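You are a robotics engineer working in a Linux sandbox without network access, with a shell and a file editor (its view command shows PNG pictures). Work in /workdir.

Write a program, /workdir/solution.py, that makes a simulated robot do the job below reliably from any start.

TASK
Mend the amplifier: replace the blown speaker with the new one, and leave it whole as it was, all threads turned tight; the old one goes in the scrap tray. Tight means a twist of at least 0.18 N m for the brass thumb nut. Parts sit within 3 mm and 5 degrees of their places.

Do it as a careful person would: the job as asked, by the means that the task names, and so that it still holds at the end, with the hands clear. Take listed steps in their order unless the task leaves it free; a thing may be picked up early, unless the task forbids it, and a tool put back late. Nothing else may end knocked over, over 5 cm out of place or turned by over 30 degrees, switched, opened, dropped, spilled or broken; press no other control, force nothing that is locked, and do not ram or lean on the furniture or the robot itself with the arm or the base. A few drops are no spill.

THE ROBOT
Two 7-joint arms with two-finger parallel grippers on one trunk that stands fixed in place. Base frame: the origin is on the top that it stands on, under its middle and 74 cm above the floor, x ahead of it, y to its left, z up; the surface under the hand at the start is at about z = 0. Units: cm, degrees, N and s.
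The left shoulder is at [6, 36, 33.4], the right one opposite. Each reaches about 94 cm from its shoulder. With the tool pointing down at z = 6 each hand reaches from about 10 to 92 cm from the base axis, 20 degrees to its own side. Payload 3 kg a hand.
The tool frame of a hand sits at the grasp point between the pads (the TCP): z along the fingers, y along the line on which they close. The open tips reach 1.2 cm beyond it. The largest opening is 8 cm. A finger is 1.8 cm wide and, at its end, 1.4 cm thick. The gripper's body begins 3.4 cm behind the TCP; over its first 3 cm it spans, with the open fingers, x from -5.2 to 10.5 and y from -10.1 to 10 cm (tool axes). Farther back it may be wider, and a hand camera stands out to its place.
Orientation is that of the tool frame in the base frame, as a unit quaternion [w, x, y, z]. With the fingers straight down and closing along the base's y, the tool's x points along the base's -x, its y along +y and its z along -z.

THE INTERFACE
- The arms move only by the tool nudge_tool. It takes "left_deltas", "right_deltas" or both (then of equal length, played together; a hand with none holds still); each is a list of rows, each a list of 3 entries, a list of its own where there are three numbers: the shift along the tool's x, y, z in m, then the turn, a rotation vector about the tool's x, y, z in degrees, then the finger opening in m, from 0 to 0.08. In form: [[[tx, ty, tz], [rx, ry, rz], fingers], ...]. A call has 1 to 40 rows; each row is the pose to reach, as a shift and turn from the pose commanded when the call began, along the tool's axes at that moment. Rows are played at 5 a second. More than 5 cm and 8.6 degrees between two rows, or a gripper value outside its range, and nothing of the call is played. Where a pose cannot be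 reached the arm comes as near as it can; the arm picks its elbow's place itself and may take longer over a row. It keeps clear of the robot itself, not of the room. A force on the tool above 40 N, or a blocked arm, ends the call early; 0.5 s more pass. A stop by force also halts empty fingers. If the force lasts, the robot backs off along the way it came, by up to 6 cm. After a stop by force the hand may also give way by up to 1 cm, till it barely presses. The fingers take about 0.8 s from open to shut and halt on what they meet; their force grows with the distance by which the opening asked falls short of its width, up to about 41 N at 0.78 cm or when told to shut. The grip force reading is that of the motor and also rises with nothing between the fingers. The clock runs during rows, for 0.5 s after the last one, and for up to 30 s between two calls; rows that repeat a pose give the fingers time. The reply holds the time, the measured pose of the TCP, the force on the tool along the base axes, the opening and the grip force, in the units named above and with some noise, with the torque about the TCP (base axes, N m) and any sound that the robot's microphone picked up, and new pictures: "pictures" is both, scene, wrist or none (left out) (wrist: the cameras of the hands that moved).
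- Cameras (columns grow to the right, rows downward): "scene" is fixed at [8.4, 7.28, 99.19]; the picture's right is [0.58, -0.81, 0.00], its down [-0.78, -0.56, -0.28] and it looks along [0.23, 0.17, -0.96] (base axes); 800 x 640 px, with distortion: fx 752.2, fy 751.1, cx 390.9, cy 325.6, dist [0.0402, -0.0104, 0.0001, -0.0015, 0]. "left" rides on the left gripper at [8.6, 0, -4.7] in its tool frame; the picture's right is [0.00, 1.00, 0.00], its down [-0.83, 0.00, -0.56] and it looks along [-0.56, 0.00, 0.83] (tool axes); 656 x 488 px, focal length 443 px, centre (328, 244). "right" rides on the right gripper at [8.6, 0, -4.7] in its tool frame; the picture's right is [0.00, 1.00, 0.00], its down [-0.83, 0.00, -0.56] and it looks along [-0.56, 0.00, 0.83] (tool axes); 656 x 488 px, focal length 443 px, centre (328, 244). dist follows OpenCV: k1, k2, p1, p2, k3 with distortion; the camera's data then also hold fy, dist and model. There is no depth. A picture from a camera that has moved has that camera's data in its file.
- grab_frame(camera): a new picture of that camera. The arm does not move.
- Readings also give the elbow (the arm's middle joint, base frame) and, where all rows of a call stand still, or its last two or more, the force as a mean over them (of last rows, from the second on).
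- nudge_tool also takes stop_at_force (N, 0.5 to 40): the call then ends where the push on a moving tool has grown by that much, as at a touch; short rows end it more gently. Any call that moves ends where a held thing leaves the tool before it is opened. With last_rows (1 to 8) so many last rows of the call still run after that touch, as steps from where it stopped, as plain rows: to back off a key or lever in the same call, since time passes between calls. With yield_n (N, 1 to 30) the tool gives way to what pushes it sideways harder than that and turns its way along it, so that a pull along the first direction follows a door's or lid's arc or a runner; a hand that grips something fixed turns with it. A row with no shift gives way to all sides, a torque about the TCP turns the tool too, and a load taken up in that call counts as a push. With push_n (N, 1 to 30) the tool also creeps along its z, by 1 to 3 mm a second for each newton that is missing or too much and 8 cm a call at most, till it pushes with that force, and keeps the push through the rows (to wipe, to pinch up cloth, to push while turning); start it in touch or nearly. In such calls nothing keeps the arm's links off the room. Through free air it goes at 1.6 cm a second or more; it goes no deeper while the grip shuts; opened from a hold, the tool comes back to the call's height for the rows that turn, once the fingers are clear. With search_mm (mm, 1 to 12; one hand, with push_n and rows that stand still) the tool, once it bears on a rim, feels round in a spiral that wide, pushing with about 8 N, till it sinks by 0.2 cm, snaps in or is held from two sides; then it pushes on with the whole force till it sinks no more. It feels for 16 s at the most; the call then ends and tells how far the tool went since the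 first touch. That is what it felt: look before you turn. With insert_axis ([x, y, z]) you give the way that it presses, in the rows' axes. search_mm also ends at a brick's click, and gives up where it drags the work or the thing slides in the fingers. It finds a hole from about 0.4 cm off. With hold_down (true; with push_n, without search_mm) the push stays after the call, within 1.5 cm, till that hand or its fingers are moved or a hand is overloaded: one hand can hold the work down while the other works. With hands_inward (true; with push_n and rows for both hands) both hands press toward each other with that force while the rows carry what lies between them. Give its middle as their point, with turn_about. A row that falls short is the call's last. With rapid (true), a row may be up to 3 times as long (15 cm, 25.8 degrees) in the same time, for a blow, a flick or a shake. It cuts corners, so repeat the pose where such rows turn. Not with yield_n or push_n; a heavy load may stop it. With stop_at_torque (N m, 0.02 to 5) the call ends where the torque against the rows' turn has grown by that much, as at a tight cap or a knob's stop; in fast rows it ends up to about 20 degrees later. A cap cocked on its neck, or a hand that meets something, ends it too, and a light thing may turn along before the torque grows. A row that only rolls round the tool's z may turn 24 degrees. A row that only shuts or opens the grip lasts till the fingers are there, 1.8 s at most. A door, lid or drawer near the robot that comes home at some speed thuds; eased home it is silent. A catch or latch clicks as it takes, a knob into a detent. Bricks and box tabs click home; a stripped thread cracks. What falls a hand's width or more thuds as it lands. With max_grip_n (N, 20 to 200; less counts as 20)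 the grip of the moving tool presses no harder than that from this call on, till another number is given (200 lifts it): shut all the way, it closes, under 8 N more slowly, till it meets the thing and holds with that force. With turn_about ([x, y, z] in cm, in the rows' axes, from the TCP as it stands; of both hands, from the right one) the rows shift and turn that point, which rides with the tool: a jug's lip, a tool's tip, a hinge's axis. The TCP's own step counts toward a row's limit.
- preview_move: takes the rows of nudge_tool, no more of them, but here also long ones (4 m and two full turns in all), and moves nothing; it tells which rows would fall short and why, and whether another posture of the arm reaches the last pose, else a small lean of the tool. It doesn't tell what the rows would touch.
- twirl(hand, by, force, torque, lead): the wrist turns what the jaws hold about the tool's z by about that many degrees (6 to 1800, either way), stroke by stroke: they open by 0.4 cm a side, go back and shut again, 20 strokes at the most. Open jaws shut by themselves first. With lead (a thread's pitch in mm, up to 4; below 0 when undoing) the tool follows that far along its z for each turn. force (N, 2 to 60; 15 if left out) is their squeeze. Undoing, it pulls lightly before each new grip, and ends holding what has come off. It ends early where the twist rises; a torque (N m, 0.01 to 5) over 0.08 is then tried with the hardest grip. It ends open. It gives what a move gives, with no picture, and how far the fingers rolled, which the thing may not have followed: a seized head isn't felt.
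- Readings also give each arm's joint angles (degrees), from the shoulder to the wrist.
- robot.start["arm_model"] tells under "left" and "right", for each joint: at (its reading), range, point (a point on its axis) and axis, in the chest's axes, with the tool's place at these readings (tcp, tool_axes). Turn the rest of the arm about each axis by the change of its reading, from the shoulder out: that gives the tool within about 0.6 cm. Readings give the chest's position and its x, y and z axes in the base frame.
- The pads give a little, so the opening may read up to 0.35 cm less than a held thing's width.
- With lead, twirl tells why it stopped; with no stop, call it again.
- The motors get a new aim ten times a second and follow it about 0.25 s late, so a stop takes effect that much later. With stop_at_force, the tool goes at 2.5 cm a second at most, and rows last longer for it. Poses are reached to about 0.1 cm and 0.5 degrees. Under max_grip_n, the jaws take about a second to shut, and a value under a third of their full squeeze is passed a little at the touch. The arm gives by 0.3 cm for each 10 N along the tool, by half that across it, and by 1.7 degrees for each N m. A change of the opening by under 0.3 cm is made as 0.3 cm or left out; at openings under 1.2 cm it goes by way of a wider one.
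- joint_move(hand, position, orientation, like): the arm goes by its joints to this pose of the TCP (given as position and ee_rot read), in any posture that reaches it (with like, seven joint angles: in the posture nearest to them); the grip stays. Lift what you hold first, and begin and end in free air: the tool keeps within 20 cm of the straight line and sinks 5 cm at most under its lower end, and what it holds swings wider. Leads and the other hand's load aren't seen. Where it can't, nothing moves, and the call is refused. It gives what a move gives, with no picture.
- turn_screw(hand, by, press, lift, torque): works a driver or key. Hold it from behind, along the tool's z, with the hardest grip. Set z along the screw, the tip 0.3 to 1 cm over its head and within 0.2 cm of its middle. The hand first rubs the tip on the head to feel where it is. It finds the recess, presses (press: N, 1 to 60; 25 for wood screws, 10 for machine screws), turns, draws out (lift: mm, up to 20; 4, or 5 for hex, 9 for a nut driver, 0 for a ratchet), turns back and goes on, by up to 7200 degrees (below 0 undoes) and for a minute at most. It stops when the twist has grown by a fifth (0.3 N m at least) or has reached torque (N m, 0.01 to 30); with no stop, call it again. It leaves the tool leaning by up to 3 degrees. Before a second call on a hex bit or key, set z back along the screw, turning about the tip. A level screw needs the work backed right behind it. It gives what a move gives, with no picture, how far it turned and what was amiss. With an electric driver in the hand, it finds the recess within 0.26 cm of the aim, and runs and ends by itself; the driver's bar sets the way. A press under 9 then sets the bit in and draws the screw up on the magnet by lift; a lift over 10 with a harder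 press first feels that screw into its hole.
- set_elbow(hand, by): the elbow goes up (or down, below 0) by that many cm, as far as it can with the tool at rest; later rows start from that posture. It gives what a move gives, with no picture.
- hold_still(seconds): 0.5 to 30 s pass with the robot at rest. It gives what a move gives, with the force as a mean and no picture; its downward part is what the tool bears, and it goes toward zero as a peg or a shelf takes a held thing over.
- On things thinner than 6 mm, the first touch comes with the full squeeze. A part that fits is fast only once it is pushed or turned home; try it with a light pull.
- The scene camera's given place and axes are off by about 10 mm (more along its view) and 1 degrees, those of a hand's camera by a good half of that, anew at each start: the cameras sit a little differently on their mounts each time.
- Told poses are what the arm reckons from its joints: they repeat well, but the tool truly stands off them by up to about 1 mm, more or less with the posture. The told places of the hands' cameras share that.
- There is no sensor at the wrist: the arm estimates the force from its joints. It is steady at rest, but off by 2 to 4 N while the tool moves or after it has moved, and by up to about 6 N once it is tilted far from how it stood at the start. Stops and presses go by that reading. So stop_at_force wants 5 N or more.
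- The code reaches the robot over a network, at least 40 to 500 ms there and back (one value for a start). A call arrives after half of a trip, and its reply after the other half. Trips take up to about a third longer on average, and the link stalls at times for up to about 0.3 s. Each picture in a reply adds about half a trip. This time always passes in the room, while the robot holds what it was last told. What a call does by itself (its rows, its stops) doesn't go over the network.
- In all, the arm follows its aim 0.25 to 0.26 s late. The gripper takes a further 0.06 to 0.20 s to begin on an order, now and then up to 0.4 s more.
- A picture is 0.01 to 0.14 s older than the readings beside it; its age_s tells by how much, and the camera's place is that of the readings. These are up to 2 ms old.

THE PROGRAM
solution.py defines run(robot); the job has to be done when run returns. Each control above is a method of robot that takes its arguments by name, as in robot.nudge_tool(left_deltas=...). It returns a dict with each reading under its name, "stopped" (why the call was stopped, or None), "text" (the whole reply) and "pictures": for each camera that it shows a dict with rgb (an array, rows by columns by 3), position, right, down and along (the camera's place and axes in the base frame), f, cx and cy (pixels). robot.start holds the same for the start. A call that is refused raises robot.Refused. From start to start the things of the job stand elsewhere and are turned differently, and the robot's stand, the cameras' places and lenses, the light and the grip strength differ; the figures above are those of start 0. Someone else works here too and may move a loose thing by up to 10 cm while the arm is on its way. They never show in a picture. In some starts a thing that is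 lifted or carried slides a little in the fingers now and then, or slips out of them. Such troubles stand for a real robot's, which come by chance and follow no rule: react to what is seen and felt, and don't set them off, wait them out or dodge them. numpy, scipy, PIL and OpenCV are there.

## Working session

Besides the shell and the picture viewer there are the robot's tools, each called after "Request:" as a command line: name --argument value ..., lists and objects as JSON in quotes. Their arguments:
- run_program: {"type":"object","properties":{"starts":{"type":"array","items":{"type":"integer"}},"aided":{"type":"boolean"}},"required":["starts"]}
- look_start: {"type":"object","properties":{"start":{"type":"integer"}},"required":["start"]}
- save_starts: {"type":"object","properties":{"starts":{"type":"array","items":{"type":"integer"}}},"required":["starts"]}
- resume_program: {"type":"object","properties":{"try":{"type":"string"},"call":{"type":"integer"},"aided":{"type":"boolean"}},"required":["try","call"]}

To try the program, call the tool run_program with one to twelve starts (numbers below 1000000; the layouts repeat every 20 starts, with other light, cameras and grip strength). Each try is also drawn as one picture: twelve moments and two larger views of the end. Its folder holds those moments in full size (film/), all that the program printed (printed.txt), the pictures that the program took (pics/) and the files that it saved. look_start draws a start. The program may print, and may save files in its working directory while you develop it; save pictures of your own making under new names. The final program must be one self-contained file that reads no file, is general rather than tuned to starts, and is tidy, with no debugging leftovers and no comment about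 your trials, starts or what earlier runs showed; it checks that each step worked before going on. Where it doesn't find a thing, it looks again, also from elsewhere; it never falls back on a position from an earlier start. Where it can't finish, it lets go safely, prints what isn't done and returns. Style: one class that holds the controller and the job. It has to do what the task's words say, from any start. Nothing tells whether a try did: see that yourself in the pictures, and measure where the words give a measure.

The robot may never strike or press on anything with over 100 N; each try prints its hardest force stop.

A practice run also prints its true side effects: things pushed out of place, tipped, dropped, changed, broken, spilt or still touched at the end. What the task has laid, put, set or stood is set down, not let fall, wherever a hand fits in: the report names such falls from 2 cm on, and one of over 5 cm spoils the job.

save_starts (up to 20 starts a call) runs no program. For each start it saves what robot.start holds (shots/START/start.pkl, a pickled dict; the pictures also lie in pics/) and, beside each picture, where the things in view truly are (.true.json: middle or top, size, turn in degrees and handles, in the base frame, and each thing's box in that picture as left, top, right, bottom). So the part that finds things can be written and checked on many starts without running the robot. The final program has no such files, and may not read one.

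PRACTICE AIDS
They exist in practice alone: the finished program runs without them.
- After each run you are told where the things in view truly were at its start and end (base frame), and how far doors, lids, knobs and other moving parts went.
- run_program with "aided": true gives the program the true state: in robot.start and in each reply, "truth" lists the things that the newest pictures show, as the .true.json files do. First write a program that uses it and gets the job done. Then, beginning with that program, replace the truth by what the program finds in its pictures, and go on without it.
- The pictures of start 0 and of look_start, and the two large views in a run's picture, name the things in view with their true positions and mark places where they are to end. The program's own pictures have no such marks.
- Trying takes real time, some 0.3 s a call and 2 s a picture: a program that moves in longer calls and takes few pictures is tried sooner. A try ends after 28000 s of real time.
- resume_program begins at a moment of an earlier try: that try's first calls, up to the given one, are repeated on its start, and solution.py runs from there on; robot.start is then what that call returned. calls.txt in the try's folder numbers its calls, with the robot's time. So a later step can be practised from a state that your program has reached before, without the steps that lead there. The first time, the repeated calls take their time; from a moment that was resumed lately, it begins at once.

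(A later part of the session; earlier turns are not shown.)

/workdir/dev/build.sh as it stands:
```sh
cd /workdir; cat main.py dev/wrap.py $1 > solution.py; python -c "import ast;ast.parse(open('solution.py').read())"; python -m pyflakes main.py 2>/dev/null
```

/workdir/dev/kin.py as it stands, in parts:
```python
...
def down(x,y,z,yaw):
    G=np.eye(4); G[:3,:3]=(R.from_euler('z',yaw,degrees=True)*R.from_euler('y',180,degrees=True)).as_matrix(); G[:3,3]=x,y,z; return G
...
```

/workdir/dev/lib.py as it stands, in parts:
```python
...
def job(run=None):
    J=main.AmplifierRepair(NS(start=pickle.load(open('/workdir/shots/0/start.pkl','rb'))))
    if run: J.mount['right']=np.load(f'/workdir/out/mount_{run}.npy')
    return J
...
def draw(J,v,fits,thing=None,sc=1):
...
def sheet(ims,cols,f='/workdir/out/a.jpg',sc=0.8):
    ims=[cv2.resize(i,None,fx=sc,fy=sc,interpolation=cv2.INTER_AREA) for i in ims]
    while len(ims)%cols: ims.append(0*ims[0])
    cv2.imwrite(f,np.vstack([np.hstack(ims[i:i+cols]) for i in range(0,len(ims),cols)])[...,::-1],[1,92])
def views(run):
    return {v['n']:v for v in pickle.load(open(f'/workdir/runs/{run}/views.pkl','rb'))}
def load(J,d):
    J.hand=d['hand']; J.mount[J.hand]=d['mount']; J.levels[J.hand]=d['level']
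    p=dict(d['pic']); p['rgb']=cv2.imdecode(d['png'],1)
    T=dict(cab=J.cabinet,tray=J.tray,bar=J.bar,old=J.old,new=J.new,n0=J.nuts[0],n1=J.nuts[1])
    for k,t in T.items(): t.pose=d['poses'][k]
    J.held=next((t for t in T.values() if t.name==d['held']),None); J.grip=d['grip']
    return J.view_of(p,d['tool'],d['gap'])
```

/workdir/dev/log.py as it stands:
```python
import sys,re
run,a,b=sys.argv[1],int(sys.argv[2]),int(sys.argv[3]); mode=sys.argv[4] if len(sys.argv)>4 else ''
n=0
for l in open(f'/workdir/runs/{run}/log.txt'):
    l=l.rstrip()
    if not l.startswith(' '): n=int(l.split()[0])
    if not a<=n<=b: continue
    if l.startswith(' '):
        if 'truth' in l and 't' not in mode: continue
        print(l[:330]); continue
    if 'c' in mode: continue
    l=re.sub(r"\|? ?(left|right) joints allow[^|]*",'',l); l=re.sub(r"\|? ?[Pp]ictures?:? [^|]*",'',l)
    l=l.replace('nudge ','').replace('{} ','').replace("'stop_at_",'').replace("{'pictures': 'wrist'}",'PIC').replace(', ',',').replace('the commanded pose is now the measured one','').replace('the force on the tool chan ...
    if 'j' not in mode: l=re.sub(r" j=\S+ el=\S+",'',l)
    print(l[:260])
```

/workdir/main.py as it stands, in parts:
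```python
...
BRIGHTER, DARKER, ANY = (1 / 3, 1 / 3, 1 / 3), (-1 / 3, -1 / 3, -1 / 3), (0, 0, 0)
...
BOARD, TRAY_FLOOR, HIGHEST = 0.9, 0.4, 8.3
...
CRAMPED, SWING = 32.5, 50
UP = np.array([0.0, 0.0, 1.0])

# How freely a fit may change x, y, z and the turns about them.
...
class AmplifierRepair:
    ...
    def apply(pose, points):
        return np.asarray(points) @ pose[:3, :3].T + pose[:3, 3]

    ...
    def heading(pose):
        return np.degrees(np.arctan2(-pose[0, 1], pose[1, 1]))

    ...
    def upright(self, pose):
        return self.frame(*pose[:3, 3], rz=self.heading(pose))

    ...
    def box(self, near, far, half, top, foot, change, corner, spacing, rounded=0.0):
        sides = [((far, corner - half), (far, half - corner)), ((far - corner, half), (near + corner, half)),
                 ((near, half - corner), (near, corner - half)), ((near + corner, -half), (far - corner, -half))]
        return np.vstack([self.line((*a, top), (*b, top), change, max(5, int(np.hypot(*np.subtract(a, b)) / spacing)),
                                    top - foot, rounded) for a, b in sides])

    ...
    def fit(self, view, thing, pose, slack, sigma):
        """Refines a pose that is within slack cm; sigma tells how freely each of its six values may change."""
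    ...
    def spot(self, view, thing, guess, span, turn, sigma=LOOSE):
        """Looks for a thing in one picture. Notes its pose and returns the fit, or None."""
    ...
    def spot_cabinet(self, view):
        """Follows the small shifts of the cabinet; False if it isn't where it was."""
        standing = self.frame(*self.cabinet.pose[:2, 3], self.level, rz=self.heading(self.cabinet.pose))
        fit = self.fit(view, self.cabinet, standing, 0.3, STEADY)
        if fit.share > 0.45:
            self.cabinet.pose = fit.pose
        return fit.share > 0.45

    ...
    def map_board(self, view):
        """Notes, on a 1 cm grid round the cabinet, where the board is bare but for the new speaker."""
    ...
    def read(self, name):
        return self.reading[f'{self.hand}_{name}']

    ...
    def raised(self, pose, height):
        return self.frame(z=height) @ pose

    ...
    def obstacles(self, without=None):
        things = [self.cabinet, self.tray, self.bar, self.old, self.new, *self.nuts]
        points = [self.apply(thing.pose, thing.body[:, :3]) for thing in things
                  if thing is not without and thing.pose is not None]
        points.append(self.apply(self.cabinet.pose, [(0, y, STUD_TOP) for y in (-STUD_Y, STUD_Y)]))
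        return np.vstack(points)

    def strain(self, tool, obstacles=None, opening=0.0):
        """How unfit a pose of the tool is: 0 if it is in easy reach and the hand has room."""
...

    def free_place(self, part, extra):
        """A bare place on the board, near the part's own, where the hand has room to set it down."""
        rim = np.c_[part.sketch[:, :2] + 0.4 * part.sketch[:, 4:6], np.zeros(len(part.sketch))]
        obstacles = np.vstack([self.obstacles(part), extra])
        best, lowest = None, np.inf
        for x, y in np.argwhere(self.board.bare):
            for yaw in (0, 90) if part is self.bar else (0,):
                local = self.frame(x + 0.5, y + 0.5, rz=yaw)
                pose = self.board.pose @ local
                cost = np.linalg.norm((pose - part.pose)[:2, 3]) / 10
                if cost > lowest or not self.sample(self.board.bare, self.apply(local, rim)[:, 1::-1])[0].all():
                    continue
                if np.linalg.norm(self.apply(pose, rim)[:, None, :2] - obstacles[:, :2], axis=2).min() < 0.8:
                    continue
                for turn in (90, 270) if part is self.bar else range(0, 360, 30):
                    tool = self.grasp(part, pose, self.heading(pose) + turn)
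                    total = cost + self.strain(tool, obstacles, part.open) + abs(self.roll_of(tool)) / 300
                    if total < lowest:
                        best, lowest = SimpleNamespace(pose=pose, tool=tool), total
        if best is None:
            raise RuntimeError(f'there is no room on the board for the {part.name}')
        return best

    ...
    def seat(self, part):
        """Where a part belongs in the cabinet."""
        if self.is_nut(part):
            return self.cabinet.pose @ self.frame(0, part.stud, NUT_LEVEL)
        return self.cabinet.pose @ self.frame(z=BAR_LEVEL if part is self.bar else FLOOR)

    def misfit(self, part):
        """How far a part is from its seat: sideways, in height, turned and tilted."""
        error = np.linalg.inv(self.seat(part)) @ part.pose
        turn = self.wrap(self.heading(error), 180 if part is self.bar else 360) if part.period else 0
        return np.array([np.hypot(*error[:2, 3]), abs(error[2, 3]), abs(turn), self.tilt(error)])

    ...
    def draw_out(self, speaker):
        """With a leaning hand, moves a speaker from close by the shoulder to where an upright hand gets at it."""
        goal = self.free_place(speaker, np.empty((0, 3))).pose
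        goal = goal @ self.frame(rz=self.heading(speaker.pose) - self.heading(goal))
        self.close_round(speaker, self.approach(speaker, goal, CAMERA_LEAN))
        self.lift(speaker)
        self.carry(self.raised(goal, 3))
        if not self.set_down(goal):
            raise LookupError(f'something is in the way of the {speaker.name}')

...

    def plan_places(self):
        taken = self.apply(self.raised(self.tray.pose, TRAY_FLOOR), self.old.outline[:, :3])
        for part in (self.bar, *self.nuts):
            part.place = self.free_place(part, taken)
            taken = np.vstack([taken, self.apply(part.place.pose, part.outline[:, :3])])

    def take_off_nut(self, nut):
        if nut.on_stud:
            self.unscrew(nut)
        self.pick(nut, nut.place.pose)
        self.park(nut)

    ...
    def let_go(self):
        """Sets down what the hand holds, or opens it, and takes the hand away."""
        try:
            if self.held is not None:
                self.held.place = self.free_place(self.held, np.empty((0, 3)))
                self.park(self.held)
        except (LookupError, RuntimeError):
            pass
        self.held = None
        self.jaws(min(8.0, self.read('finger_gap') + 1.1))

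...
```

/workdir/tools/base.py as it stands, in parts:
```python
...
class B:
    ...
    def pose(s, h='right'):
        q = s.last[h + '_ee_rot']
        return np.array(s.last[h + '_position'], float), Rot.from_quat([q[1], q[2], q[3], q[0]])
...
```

```bash
cd /workdir && python - <<'E'
s=open('main.py').read()
a="""            taken = np.vstack([taken, self.apply(part.place.pose, part.outline[:, :3])])
"""
b="""            fingers = [(x, y, 0) for x in (-1, 0, 1) for y in np.linspace(-1, 1, 9) * (part.open / 2 + 1.9)]
            taken = np.vstack([taken, self.apply(part.place.pose, part.outline[:, :3]),
                               self.apply(part.place.tool, np.add(fingers, 2 * UP))])
"""
assert a in s; s=s.replace(a,b); open('main.py','w').write(s)
E
cat > dev/t_plan.py <<'E'
import sys; sys.path.insert(0,'/workdir/dev')
from lib import *
ims=[]
for run in sys.argv[1:]:
    J=job(); V=views(run); ns=sorted(V)
    k=next(i for i,n in enumerate(ns) if V[n]['poses']['bar'] is not None)
    J.worker='right'
    load(J,V[ns[k]]); poses={t:getattr(J,t).pose for t in ('cabinet','tray','new','old','bar')}; np_=[n.pose for n in J.nuts]
    v=load(J,V[ns[8]])
    for t,p in poses.items(): getattr(J,t).pose=p
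    for n,p in zip(J.nuts,np_): n.pose=p
    J.map_board(v); t=time.time(); J.plan_places()
    print(run,round(time.time()-t,1),[(p.place.pose[:2,3].round(1).tolist(),round(J.heading(p.place.tool)),round(J.strain(p.place.tool,J.obstacles(p),p.open),2)) for p in (J.bar,*J.nuts)])
    ims.append(draw(J,v,[(p,p.place.pose) for p in (J.bar,*J.nuts)]+[(J.tray,J.tray.pose)]))
sheet(ims,2,sc=1)
E
python dev/t_plan.py 015_start1 015_start2 015_start14 015_start18
```

```text
015_start1 1.1 [([20.0, -2.0], 90, 0.0), ([26.0, -4.0], 0, 0.0), ([36.0, 42.0], 180, np.float64(6.84))]
015_start2 1.3 [([20.2, -1.2], 90, 0.0), ([26.2, -4.1], 0, 0.0), ([23.9, 41.9], 0, np.float64(7.09))]
015_start14 1.0 [([20.1, -2.1], 90, 0.0), ([26.1, -4.0], 0, 0.0), ([31.0, 42.0], 0, np.float64(6.79))]
015_start18 1.0 [([19.9, -1.9], 90, 0.0), ([25.9, -4.0], 0, 0.0), ([35.1, 42.0], 180, np.float64(6.8))]
```

```bash
cd /workdir && python - <<'E'
s=open('main.py').read()
def rep(a,b,n=1):
    global s
    assert s.count(a)==n,(a,s.count(a)); s=s.replace(a,b)
a=s.index("    def plan_places(self):"); b=s.index("    def take_off_nut")
s=s[:a]+'''    def plan_places(self):
        """Chooses where the bar and the nuts will wait; the bar comes last and leaves first."""
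        taken = self.apply(self.raised(self.tray.pose, TRAY_FLOOR), self.old.body[:, :3])
        self.bar.place = self.free_place(self.bar, taken)
        reserved = np.vstack([self.apply(self.bar.place.pose, self.bar.body[:, :3]),
                              self.apply(self.bar.place.tool, self.box(-1.2, 1.2, 3.7, 0, 0, ANY, 0, 0.5)[:, :3])])
        for nut in self.nuts:
            nut.place = self.free_place(nut, taken, reserved)
            taken = np.vstack([taken, self.apply(nut.place.pose, nut.body[:, :3])])

'''+s[b:]
rep("""    def free_place(self, part, extra):
        \"\"\"A bare place on the board, near the part's own, where the hand has room to set it down.\"\"\"
""","""    def free_place(self, part, taken=NOWHERE, reserved=NOWHERE):
        \"\"\"A bare place on the board, near the part's own, where the hand has room to set it down.

        The part keeps away from taken and from reserved points, the hand only from taken ones.
        \"\"\"
""")
rep("""        obstacles = np.vstack([self.obstacles(part), extra])
""","""        obstacles = np.vstack([self.obstacles(part), taken])
        avoided = np.vstack([obstacles, reserved])[:, :2]
""")
rep("[:, None, :2] - obstacles[:, :2], axis=2)","[:, None, :2] - avoided, axis=2)")
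rep("self.free_place(speaker, np.empty((0, 3)))","self.free_place(speaker)")
rep("self.free_place(self.held, np.empty((0, 3)))","self.free_place(self.held)")
rep("UP = np.array([0.0, 0.0, 1.0])\n","UP, NOWHERE = np.array([0.0, 0.0, 1.0]), np.empty((0, 3))\n")
open('main.py','w').write(s)
E
python dev/t_plan.py 015_start1 015_start2 015_start14 015_start18
```

```text
015_start1 0.9 [([20.0, -2.0], 90, 0.0), ([26.0, -5.0], 0, 0.0), ([24.0, -9.0], 30, np.float64(0.32))]
015_start2 1.3 [([20.2, -1.2], 90, 0.0), ([26.2, -4.1], 0, 0.0), ([24.3, -8.1], 30, np.float64(0.05))]
015_start14 1.4 [([20.1, -2.1], 90, 0.0), ([26.1, -5.0], 0, 0.0), ([24.2, -9.0], 30, np.float64(0.31))]
015_start18 1.1 [([19.9, -1.9], 90, 0.0), ([25.9, -5.0], 0, 0.0), ([23.9, -9.0], 30, np.float64(0.34))]
```

```bash
cd /workdir && sh dev/build.sh && awk 'length>120{print FILENAME": "FNR}' main.py
```

```text
(no output)
```

Request:
run_program --starts '[21,22,23,24,25,26]' --aided true

```text
start 21: the program ran to its end; ended at 857 s after 388 calls; force stops 0; side effects: none; picture: runs/016_start21/film.png
truly, at the start (base frame, cm): new speaker middle [26.7, 39.3, 3.4], turned 155.0 degrees; clamp bar middle [30.0, 19.0, 7.6], turned -90.0 degrees; brass thumb nut middle [30.0, 25.8, 8.6], turned -90.0 degrees; brass thumb nut middle [30.0, 12.2, 8.6], turned -90.0 degrees; blown speaker middle [30.4, 19.0, 4.6], turned -90.0 degrees; scrap tray top [37.0, -3.2, 1.3], turned -90.0 degrees; speaker change leaflet middle [60.9, 12.7, 13.3], turned -88.0 degrees; drum pad set volume knob middle [81.1, -7.0, 8.4], turned to 0.0 degrees (shut 0.0, open 270.0); drum pad set power switch middle [80.6, -22.0, 9.0], turned to -0.0 degrees (shut 0.0, open 36.0); blue pedal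 lead middle [31.4, 65.3, 0.4]; drum pad set middle [93.0, -3.0, 4.8], turned -90.0 degrees; snare pad middle [95.0, 12.0, 8.5], slid to -0.0 (shut 0.0, open 0.3); scrap tray middle [37.0, -3.2, 2.0], turned -90.0 degrees; tom pad middle [98.5, -4.5, 8.5], slid to -0.0 (shut 0.0, open 0.3); red pedal lead middle [31.4, 73.7, 0.4]
truly, at the end (base frame, cm): new speaker middle [30.4, 18.8, 4.6], turned -90.0 degrees; clamp bar middle [30.0, 18.9, 7.6], turned -90.0 degrees; brass thumb nut middle [30.0, 25.6, 8.6], turned 41.0 degrees; brass thumb nut middle [30.0, 12.0, 8.6], turned 52.0 degrees; blown speaker middle [37.7, -3.3, 3.8], turned -90.0 degrees; scrap tray top [37.0, -3.2, 1.3], turned -90.0 degrees; blue pedal lead middle [31.4, 65.3, 0.4]; yellow pedal lead middle [31.4, -27.3, 0.4]; green pedal lead middle [31.4, -35.7, 0.4]; yellow patch plug middle [20.5, -25.2, 0.7], turned -90.0 degrees; scrap tray middle [37.0, -3.2, 2.0], turned -90.0 degrees; yellow patch plug middle [20.5, -29.4, 0.7], turned -90.0 degrees; green patch plug middle [20.5, -33.6, 0.7], turned -90.0 degrees; green patch plug middle [20.5, -37.8, 0.7], turned -90.0 degrees
truly, parts that move: drum pad set volume knob turns from 0 (shut) to 270 (open) degrees: 0 at the start, 0 to 0 on the way, 0 at the end; drum pad set power switch turns from 0 (shut) to 36 (open) degrees: -0 at the start, -0 to -0 on the way, -0 at the end; snare pad slides from 0 (shut) to 3 (open) mm: -0 at the start, -0 to -0 on the way, -0 at the end; tom pad slides from 0 (shut) to 3 (open) mm: -0 at the start, -0 to -0 on the way, -0 at the end
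The amplifier is mended.
cpu 39

start 22: the program ran to its end; ended at 784 s after 370 calls; force stops 0; side effects: none; picture: runs/016_start22/film.png
truly, at the start (base frame, cm): new speaker middle [33.7, 50.0, 3.4], turned -79.0 degrees; clamp bar middle [30.0, 19.0, 7.6], turned -90.0 degrees; brass thumb nut middle [30.0, 25.8, 8.6], turned -90.0 degrees; brass thumb nut middle [30.0, 12.2, 8.6], turned -90.0 degrees; blown speaker middle [30.4, 19.0, 4.6], turned -90.0 degrees; scrap tray top [37.0, -3.2, 1.3], turned -90.0 degrees; speaker change leaflet middle [60.4, 19.5, 13.3], turned -90.0 degrees; scrap tray middle [37.0, -3.2, 2.0], turned -90.0 degrees; blue pedal lead middle [31.4, 65.3, 0.4]; practice amplifier cabinet middle [32.6, 19.0, 4.9], turned -90.0 degrees; blue patch plug middle [20.5, 63.2, 0.7], turned -90.0 degrees; red pedal lead middle [31.4, 73.7, 0.4]; amplifier work board middle [32.0, 19.0, 0.5], turned -90.0 degrees; drum pad set volume knob middle [81.1, -7.0, 8.4], turned to 0.0 degrees (shut 0.0, open 270.0); yellow pedal lead middle [31.4, -27.3, 0.4]
truly, at the end (base frame, cm): new speaker middle [30.5, 18.8, 4.6], turned -90.0 degrees; clamp bar middle [30.0, 18.8, 7.6], turned -90.0 degrees; brass thumb nut middle [29.9, 25.6, 8.6], turned -16.0 degrees; brass thumb nut middle [30.0, 12.0, 8.6], turned -175.0 degrees; blown speaker middle [37.7, -3.2, 3.8], turned -91.0 degrees; scrap tray top [37.0, -3.2, 1.3], turned -90.0 degrees; yellow pedal lead middle [31.4, -27.3, 0.4]; green pedal lead middle [31.4, -35.7, 0.4]; yellow patch plug middle [20.5, -25.2, 0.7], turned -90.0 degrees; scrap tray middle [37.0, -3.2, 2.0], turned -90.0 degrees
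truly, parts that move: drum pad set volume knob turns from 0 (shut) to 270 (open) degrees: 0 at the start, 0 to 0 on the way, 0 at the end
The amplifier is mended.
cpu 41

start 23: the program ran to its end; ended at 765 s after 404 calls; force stops 0; side effects: none; picture: runs/016_start23/film.png
truly, at the start (base frame, cm): new speaker middle [39.3, 43.8, 3.4], turned -96.0 degrees; clamp bar middle [30.0, 19.0, 7.6], turned -90.0 degrees; brass thumb nut middle [30.0, 25.8, 8.6], turned -90.0 degrees; brass thumb nut middle [30.0, 12.2, 8.6], turned -90.0 degrees; blown speaker middle [30.4, 19.0, 4.6], turned -90.0 degrees; scrap tray top [37.0, -3.2, 1.3], turned -90.0 degrees; speaker change leaflet middle [60.9, 18.6, 13.3], turned -89.0 degrees; scrap tray middle [37.0, -3.2, 2.0], turned -90.0 degrees; practice amplifier cabinet middle [32.7, 19.0, 4.9], turned -90.0 degrees; drum pad set volume knob middle [81.1, -7.0, 8.4], turned to 0.0 degrees (shut 0.0, open 270.0); amplifier work board middle [32.0, 19.0, 0.5], turned -90.0 degrees; blue pedal lead middle [31.4, 65.3, 0.4]; blue patch plug middle [20.5, 63.2, 0.7], turned -90.0 degrees
truly, at the end (base frame, cm): new speaker middle [30.5, 18.7, 4.6], turned -90.0 degrees; clamp bar middle [29.9, 18.8, 7.6], turned -90.0 degrees; brass thumb nut middle [30.0, 25.5, 8.6], turned 36.0 degrees; brass thumb nut middle [30.0, 11.9, 8.6], turned 177.0 degrees; blown speaker middle [37.5, -3.2, 3.8], turned -90.0 degrees; scrap tray top [37.0, -3.2, 1.3], turned -90.0 degrees; blue pedal lead middle [31.4, 65.3, 0.4]; yellow pedal lead middle [31.4, -27.3, 0.4]; red pedal lead middle [31.4, 73.7, 0.4]; green pedal lead middle [31.4, -35.7, 0.4]; blue patch plug middle [20.5, 63.2, 0.7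], turned -90.0 degrees; yellow patch plug middle [20.5, -25.2, 0.7], turned -90.0 degrees; scrap tray middle [37.0, -3.2, 2.0], turned -90.0 degrees; blue patch plug middle [20.5, 67.4, 0.7], turned -90.0 degrees; red patch plug middle [20.5, 71.6, 0.7], turned -90.0 degrees; red patch plug middle [20.5, 75.8, 0.7], turned -90.0 degrees
truly, parts that move: drum pad set volume knob turns from 0 (shut) to 270 (open) degrees: 0 at the start, 0 to 0 on the way, 0 at the end
at call 385 inspect: The thumb nut does not sit right.
at call 389 inspect: The thumb nut does not sit right.
at call 393 inspect: The thumb nut does not sit right.
at call 397 inspect: The thumb nut does not sit right.
at call 401 inspect: The thumb nut does not sit right.
Stopped: a step failed again and again. Not done: look over the work.
cpu 54

start 24: the program ran to its end; ended at 863 s after 390 calls; force stops 0; side effects: none; picture: runs/016_start24/film.png
truly, at the start (base frame, cm): new speaker middle [28.9, 44.7, 3.4], turned -159.0 degrees; clamp bar middle [30.0, 19.0, 7.6], turned -90.0 degrees; brass thumb nut middle [30.0, 25.8, 8.6], turned -90.0 degrees; brass thumb nut middle [30.0, 12.2, 8.6], turned -90.0 degrees; blown speaker middle [30.4, 19.0, 4.6], turned -90.0 degrees; scrap tray top [37.0, -3.2, 1.3], turned -90.0 degrees; speaker change leaflet middle [60.3, 6.8, 13.3], turned -90.0 degrees; practice amplifier cabinet middle [32.7, 19.0, 4.9], turned -90.0 degrees; blue pedal lead middle [31.4, 65.3, 0.4]; blue patch plug middle [20.5, 63.2, 0.7], turned -90.0 degrees; amplifier work board middle [32.0, 19.0, 0.5], turned -90.0 degrees; scrap tray middle [37.0, -3.2, 2.0], turned -90.0 degrees; snare pad middle [95.0, 12.0, 8.5], slid to -0.0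 (shut 0.0, open 0.3); drum pad set middle [93.0, -3.0, 4.8], turned -90.0 degrees
truly, at the end (base frame, cm): new speaker middle [30.3, 18.7, 4.6], turned -90.0 degrees; clamp bar middle [29.8, 18.8, 7.6], turned -90.0 degrees; brass thumb nut middle [29.8, 25.5, 8.6], turned -9.0 degrees; brass thumb nut middle [29.8, 11.9, 8.6], turned 162.0 degrees; blown speaker middle [37.7, -3.2, 3.8], turned -90.0 degrees; scrap tray top [37.0, -3.2, 1.3], turned -90.0 degrees; yellow pedal lead middle [31.4, -27.3, 0.4]; blue pedal lead middle [31.4, 65.3, 0.4]; green pedal lead middle [31.4, -35.7, 0.4]; red pedal lead middle [31.4, 73.7, 0.4]; yellow patch plug middle [20.5, -25.2, 0.7], turned -90.0 degrees; scrap tray middle [37.0, -3.2, 2.0], turned -90.0 degrees; yellow patch plug middle [20.5, -29.4, 0.7], turned -90.0 degrees; green patch plug middle [20.5, -33.6, 0.7], turned -90.0 degrees; green patch plug middle [20.5, -37.8, 0.7], turned -90.0 degrees
truly, parts that move: snare pad slides from 0 (shut) to 3 (open) mm: -0 at the start, -0 to -0 on the way, -0 at the end
The amplifier is mended.
cpu 37

start 25: the program ran to its end; ended at 761 s after 394 calls; force stops 0; side effects: none; picture: runs/016_start25/film.png
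truly, at the start (base frame, cm): new speaker middle [28.2, 42.5, 3.4], turned 151.0 degrees; clamp bar middle [30.0, 19.0, 7.6], turned -90.0 degrees; brass thumb nut middle [30.0, 25.8, 8.6], turned -90.0 degrees; brass thumb nut middle [30.0, 12.2, 8.6], turned -90.0 degrees; blown speaker middle [30.4, 19.0, 4.6], turned -90.0 degrees; scrap tray top [37.0, -3.2, 1.3], turned -90.0 degrees; speaker change leaflet middle [60.2, 22.3, 13.3], turned -88.0 degrees; blue pedal lead middle [31.4, 65.3, 0.4]; practice amplifier cabinet middle [32.7, 19.0, 4.9], turned -90.0 degrees; drum pad set volume knob middle [81.1, -7.0, 8.4], turned to 0.0 degrees (shut 0.0, open 270.0); amplifier work board middle [32.0, 19.0, 0.5], turned -90.0 degrees; scrap tray middle [37.0, -3.2, 2.0], turned -90.0 degrees
truly, at the end (base frame, cm): new speaker middle [30.3, 19.0, 4.6], turned -90.0 degrees; clamp bar middle [29.8, 19.0, 7.6], turned -90.0 degrees; brass thumb nut middle [29.9, 25.7, 8.6], turned 25.0 degrees; brass thumb nut middle [29.8, 12.1, 8.6], turned 158.0 degrees; blown speaker middle [37.6, -3.1, 3.8], turned -90.0 degrees; scrap tray top [37.0, -3.2, 1.3], turned -90.0 degrees; yellow pedal lead middle [31.4, -27.3, 0.4]; blue pedal lead middle [31.4, 65.3, 0.4]; green pedal lead middle [31.4, -35.7, 0.4]; blue patch plug middle [20.5, 63.2, 0.7], turned -90.0 degrees; yellow patch plug middle [20.5, -25.2, 0.7], turned -90.0 degrees; scrap tray middle [37.0, -3.2, 2.0], turned -90.0 degrees; yellow patch plug middle [20.5, -29.4, 0.7], turned -90.0 degrees; green patch plug middle [20.5, -33.6, 0.7], turned -90.0 degrees
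truly, parts that move: drum pad set volume knob turns from 0 (shut) to 270 (open) degrees: 0 at the start, 0 to 0 on the way, 0 at the end
The amplifier is mended.
cpu 41

start 26: the program ran to its end; ended at 851 s after 375 calls; force stops 0; side effects: none; picture: runs/016_start26/film.png
truly, at the start (base frame, cm): new speaker middle [30.8, 42.3, 3.4], turned 146.0 degrees; clamp bar middle [30.0, 19.0, 7.6], turned -90.0 degrees; brass thumb nut middle [30.0, 25.8, 8.6], turned -90.0 degrees; brass thumb nut middle [30.0, 12.2, 8.6], turned -90.0 degrees; blown speaker middle [30.4, 19.0, 4.6], turned -90.0 degrees; scrap tray top [37.0, -3.2, 1.3], turned -90.0 degrees; speaker change leaflet middle [59.3, 18.5, 13.3], turned -89.0 degrees; blue pedal lead middle [31.4, 65.3, 0.4]; scrap tray middle [37.0, -3.2, 2.0], turned -90.0 degrees; blue patch plug middle [20.5, 63.2, 0.7], turned -90.0 degrees; red pedal lead middle [31.4, 73.7, 0.4]; drum pad set power switch middle [80.6, -22.0, 9.0], turned to -0.0 degrees (shut 0.0, open 36.0); blue patch plug middle [20.5, 67.4, 0.7], turned -90.0 degrees; practice amplifier cabinet middle [32.7, 19.0, 4.9], turned -90.0 degrees; snare pad middle [95.0, 12.0, 8.5], slid to -0.0 (shut 0.0, open 0.3); drum pad set middle [93.0, -3.0, 4.8], turned -90.0 degrees
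truly, at the end (base frame, cm): new speaker middle [30.3, 18.8, 4.6], turned -91.0 degrees; clamp bar middle [29.8, 18.8, 7.6], turned -90.0 degrees; brass thumb nut middle [29.9, 25.6, 8.6], turned -17.0 degrees; brass thumb nut middle [29.9, 12.0, 8.6], turned -171.0 degrees; blown speaker middle [37.7, -3.1, 3.8], turned -90.0 degrees; scrap tray top [37.0, -3.2, 1.3], turned -90.0 degrees; yellow pedal lead middle [31.4, -27.3, 0.4]; blue pedal lead middle [31.4, 65.3, 0.4]; green pedal lead middle [31.4, -35.7, 0.4]; red pedal lead middle [31.4, 73.7, 0.4]; yellow patch plug middle [20.5, -25.2, 0.7], turned -90.0 degrees; scrap tray middle [37.0, -3.2, 2.0], turned -90.0 degrees; yellow patch plug middle [20.5, -29.4, 0.7], turned -90.0 degrees; green patch plug middle [20.5, -33.6, 0.7], turned -90.0 degrees; green patch plug middle [20.5, -37.8, 0.7], turned -90.0 degrees
truly, parts that move: drum pad set power switch turns from 0 (shut) to 36 (open) degrees: -0 at the start, -0 to -0 on the way, -0 at the end; snare pad slides from 0 (shut) to 3 (open) mm: -0 at the start, -0 to -0 on the way, -0 at the end; tom pad slides from 0 (shut) to 3 (open) mm: -0 at the start, -0 to -0 on the way, -0 at the end
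The amplifier is mended.
cpu 40
```

```bash
cd /workdir; python dev/log.py 016_start23 380 386 c | cut -c1-200; for s in 21 22 23 24 25 26; do echo $s $(grep "# twist" runs/016_start$s/log.txt | awk '{printf "%.2f ", $3}') "| nut tries:" $(grep -c "grip thumb nut" runs/016_start$s/log.txt) "bar:" $(grep -c "grip clamp" runs/016_start$s/log.txt) "new:" $(grep -c "grip new" runs/016_start$s/log.txt) "reach:" $(grep -c "out of reach" runs/016_start$s/log.txt) $(grep "misfit new" runs/016_start$s/log.txt | head -1); done
cat > /tmp/a.py <<'E'
import sys; sys.path.insert(0,'/workdir/dev')
from lib import *
J=job(); V=views('016_start23'); ims=[]
for n in sorted(V)[-2:]:
    v=load(J,V[n]); J.spot(v,J.cabinet,J.upright(J.cabinet.pose),1.5,10); J.spot_cabinet(v)
    fs=[]
    for p in J.nuts:
        r=J.spot(v,p,J.seat(p),1.5,10); print(n,bool(r),J.misfit(p)); fs.append((p,p.pose))
        f=J.fit(v,p,J.seat(p),0.3,main.STEADY); print(f.share)
    ims.append(draw(J,v,fs))
sheet(ims,2,sc=1)
E
python /tmp/a.py
```

```text
   # STEP inspect 381
   # spot cabinet True [29.9  18.73  0.86][ 0.1  0.  -0.1] ['0.95/216']
   # cab True [29.9  18.73  0.86][ 0.   0.  -0.1] ['0.95/216']
   # spot new speaker True [30.   18.73  2.11][ 0.3  0.2 -0.1] ['0.74/136']
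   # misfit new speaker [0.1  0.05 0.04 0.35]
   # cab True [29.9  18.73  0.86][ 0.   0.  -0.1] ['0.95/216']
   # spot thumb nut True [29.92 11.94  8.04][-0.   0.1 -0.1] ['0.95/64']
   # misfit thumb nut [0.02 0.09 0.   0.13]
   # cab True [29.9  18.73  0.86][ 0.   0.  -0.1] ['0.95/216']
   # spot thumb nut False [29.28 27.32  7.99][-0.   0.  -0.1] ['0.12/64']
   # spot cabinet True [29.9  18.74  0.85][ 0.1  0.  -0.1] ['0.91/216']
   # spot thumb nut False [29.22 27.29  7.97][ 0.1  0.  -0.1] ['0.09/64']
   # TROUBLE LookupError('the thumb nut does not sit right')
   # STEP inspect 385
21 0.44 0.45 0.26 | nut tries: 4 bar: 2 new: 2 reach: 0 # misfit new speaker [0.07 0.02 0.13 0.13]
22 0.36 0.36 0.49 | nut tries: 4 bar: 2 new: 2 reach: 0 # misfit new speaker [0.06 0.02 0.13 0.16]
23 0.40 0.00 0.36 0.43 | nut tries: 5 bar: 2 new: 1 reach: 0 # misfit new speaker [0.06 0.03 0.16 0.13]
24 0.44 0.31 0.33 | nut tries: 4 bar: 2 new: 2 reach: 0 # misfit new speaker [0.06 0.03 0.05 0.09]
25 0.35 0.46 0.35 | nut tries: 5 bar: 2 new: 2 reach: 0 # misfit new speaker [0.04 0.03 0.1 0.21]
26 0.41 0.45 0.44 | nut tries: 4 bar: 2 new: 2 reach: 0 # misfit new speaker [0.06 0.06 0.46 0.07]
399 True [0.01 0.06 0.   0.17]
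0.953125
399 False [0.04 0.03 0.   0.03]
0.890625
401 True [0.03 0.1  0.   0.16]
0.953125
401 False [0.04 0.03 0.   0.03]
0.890625
```

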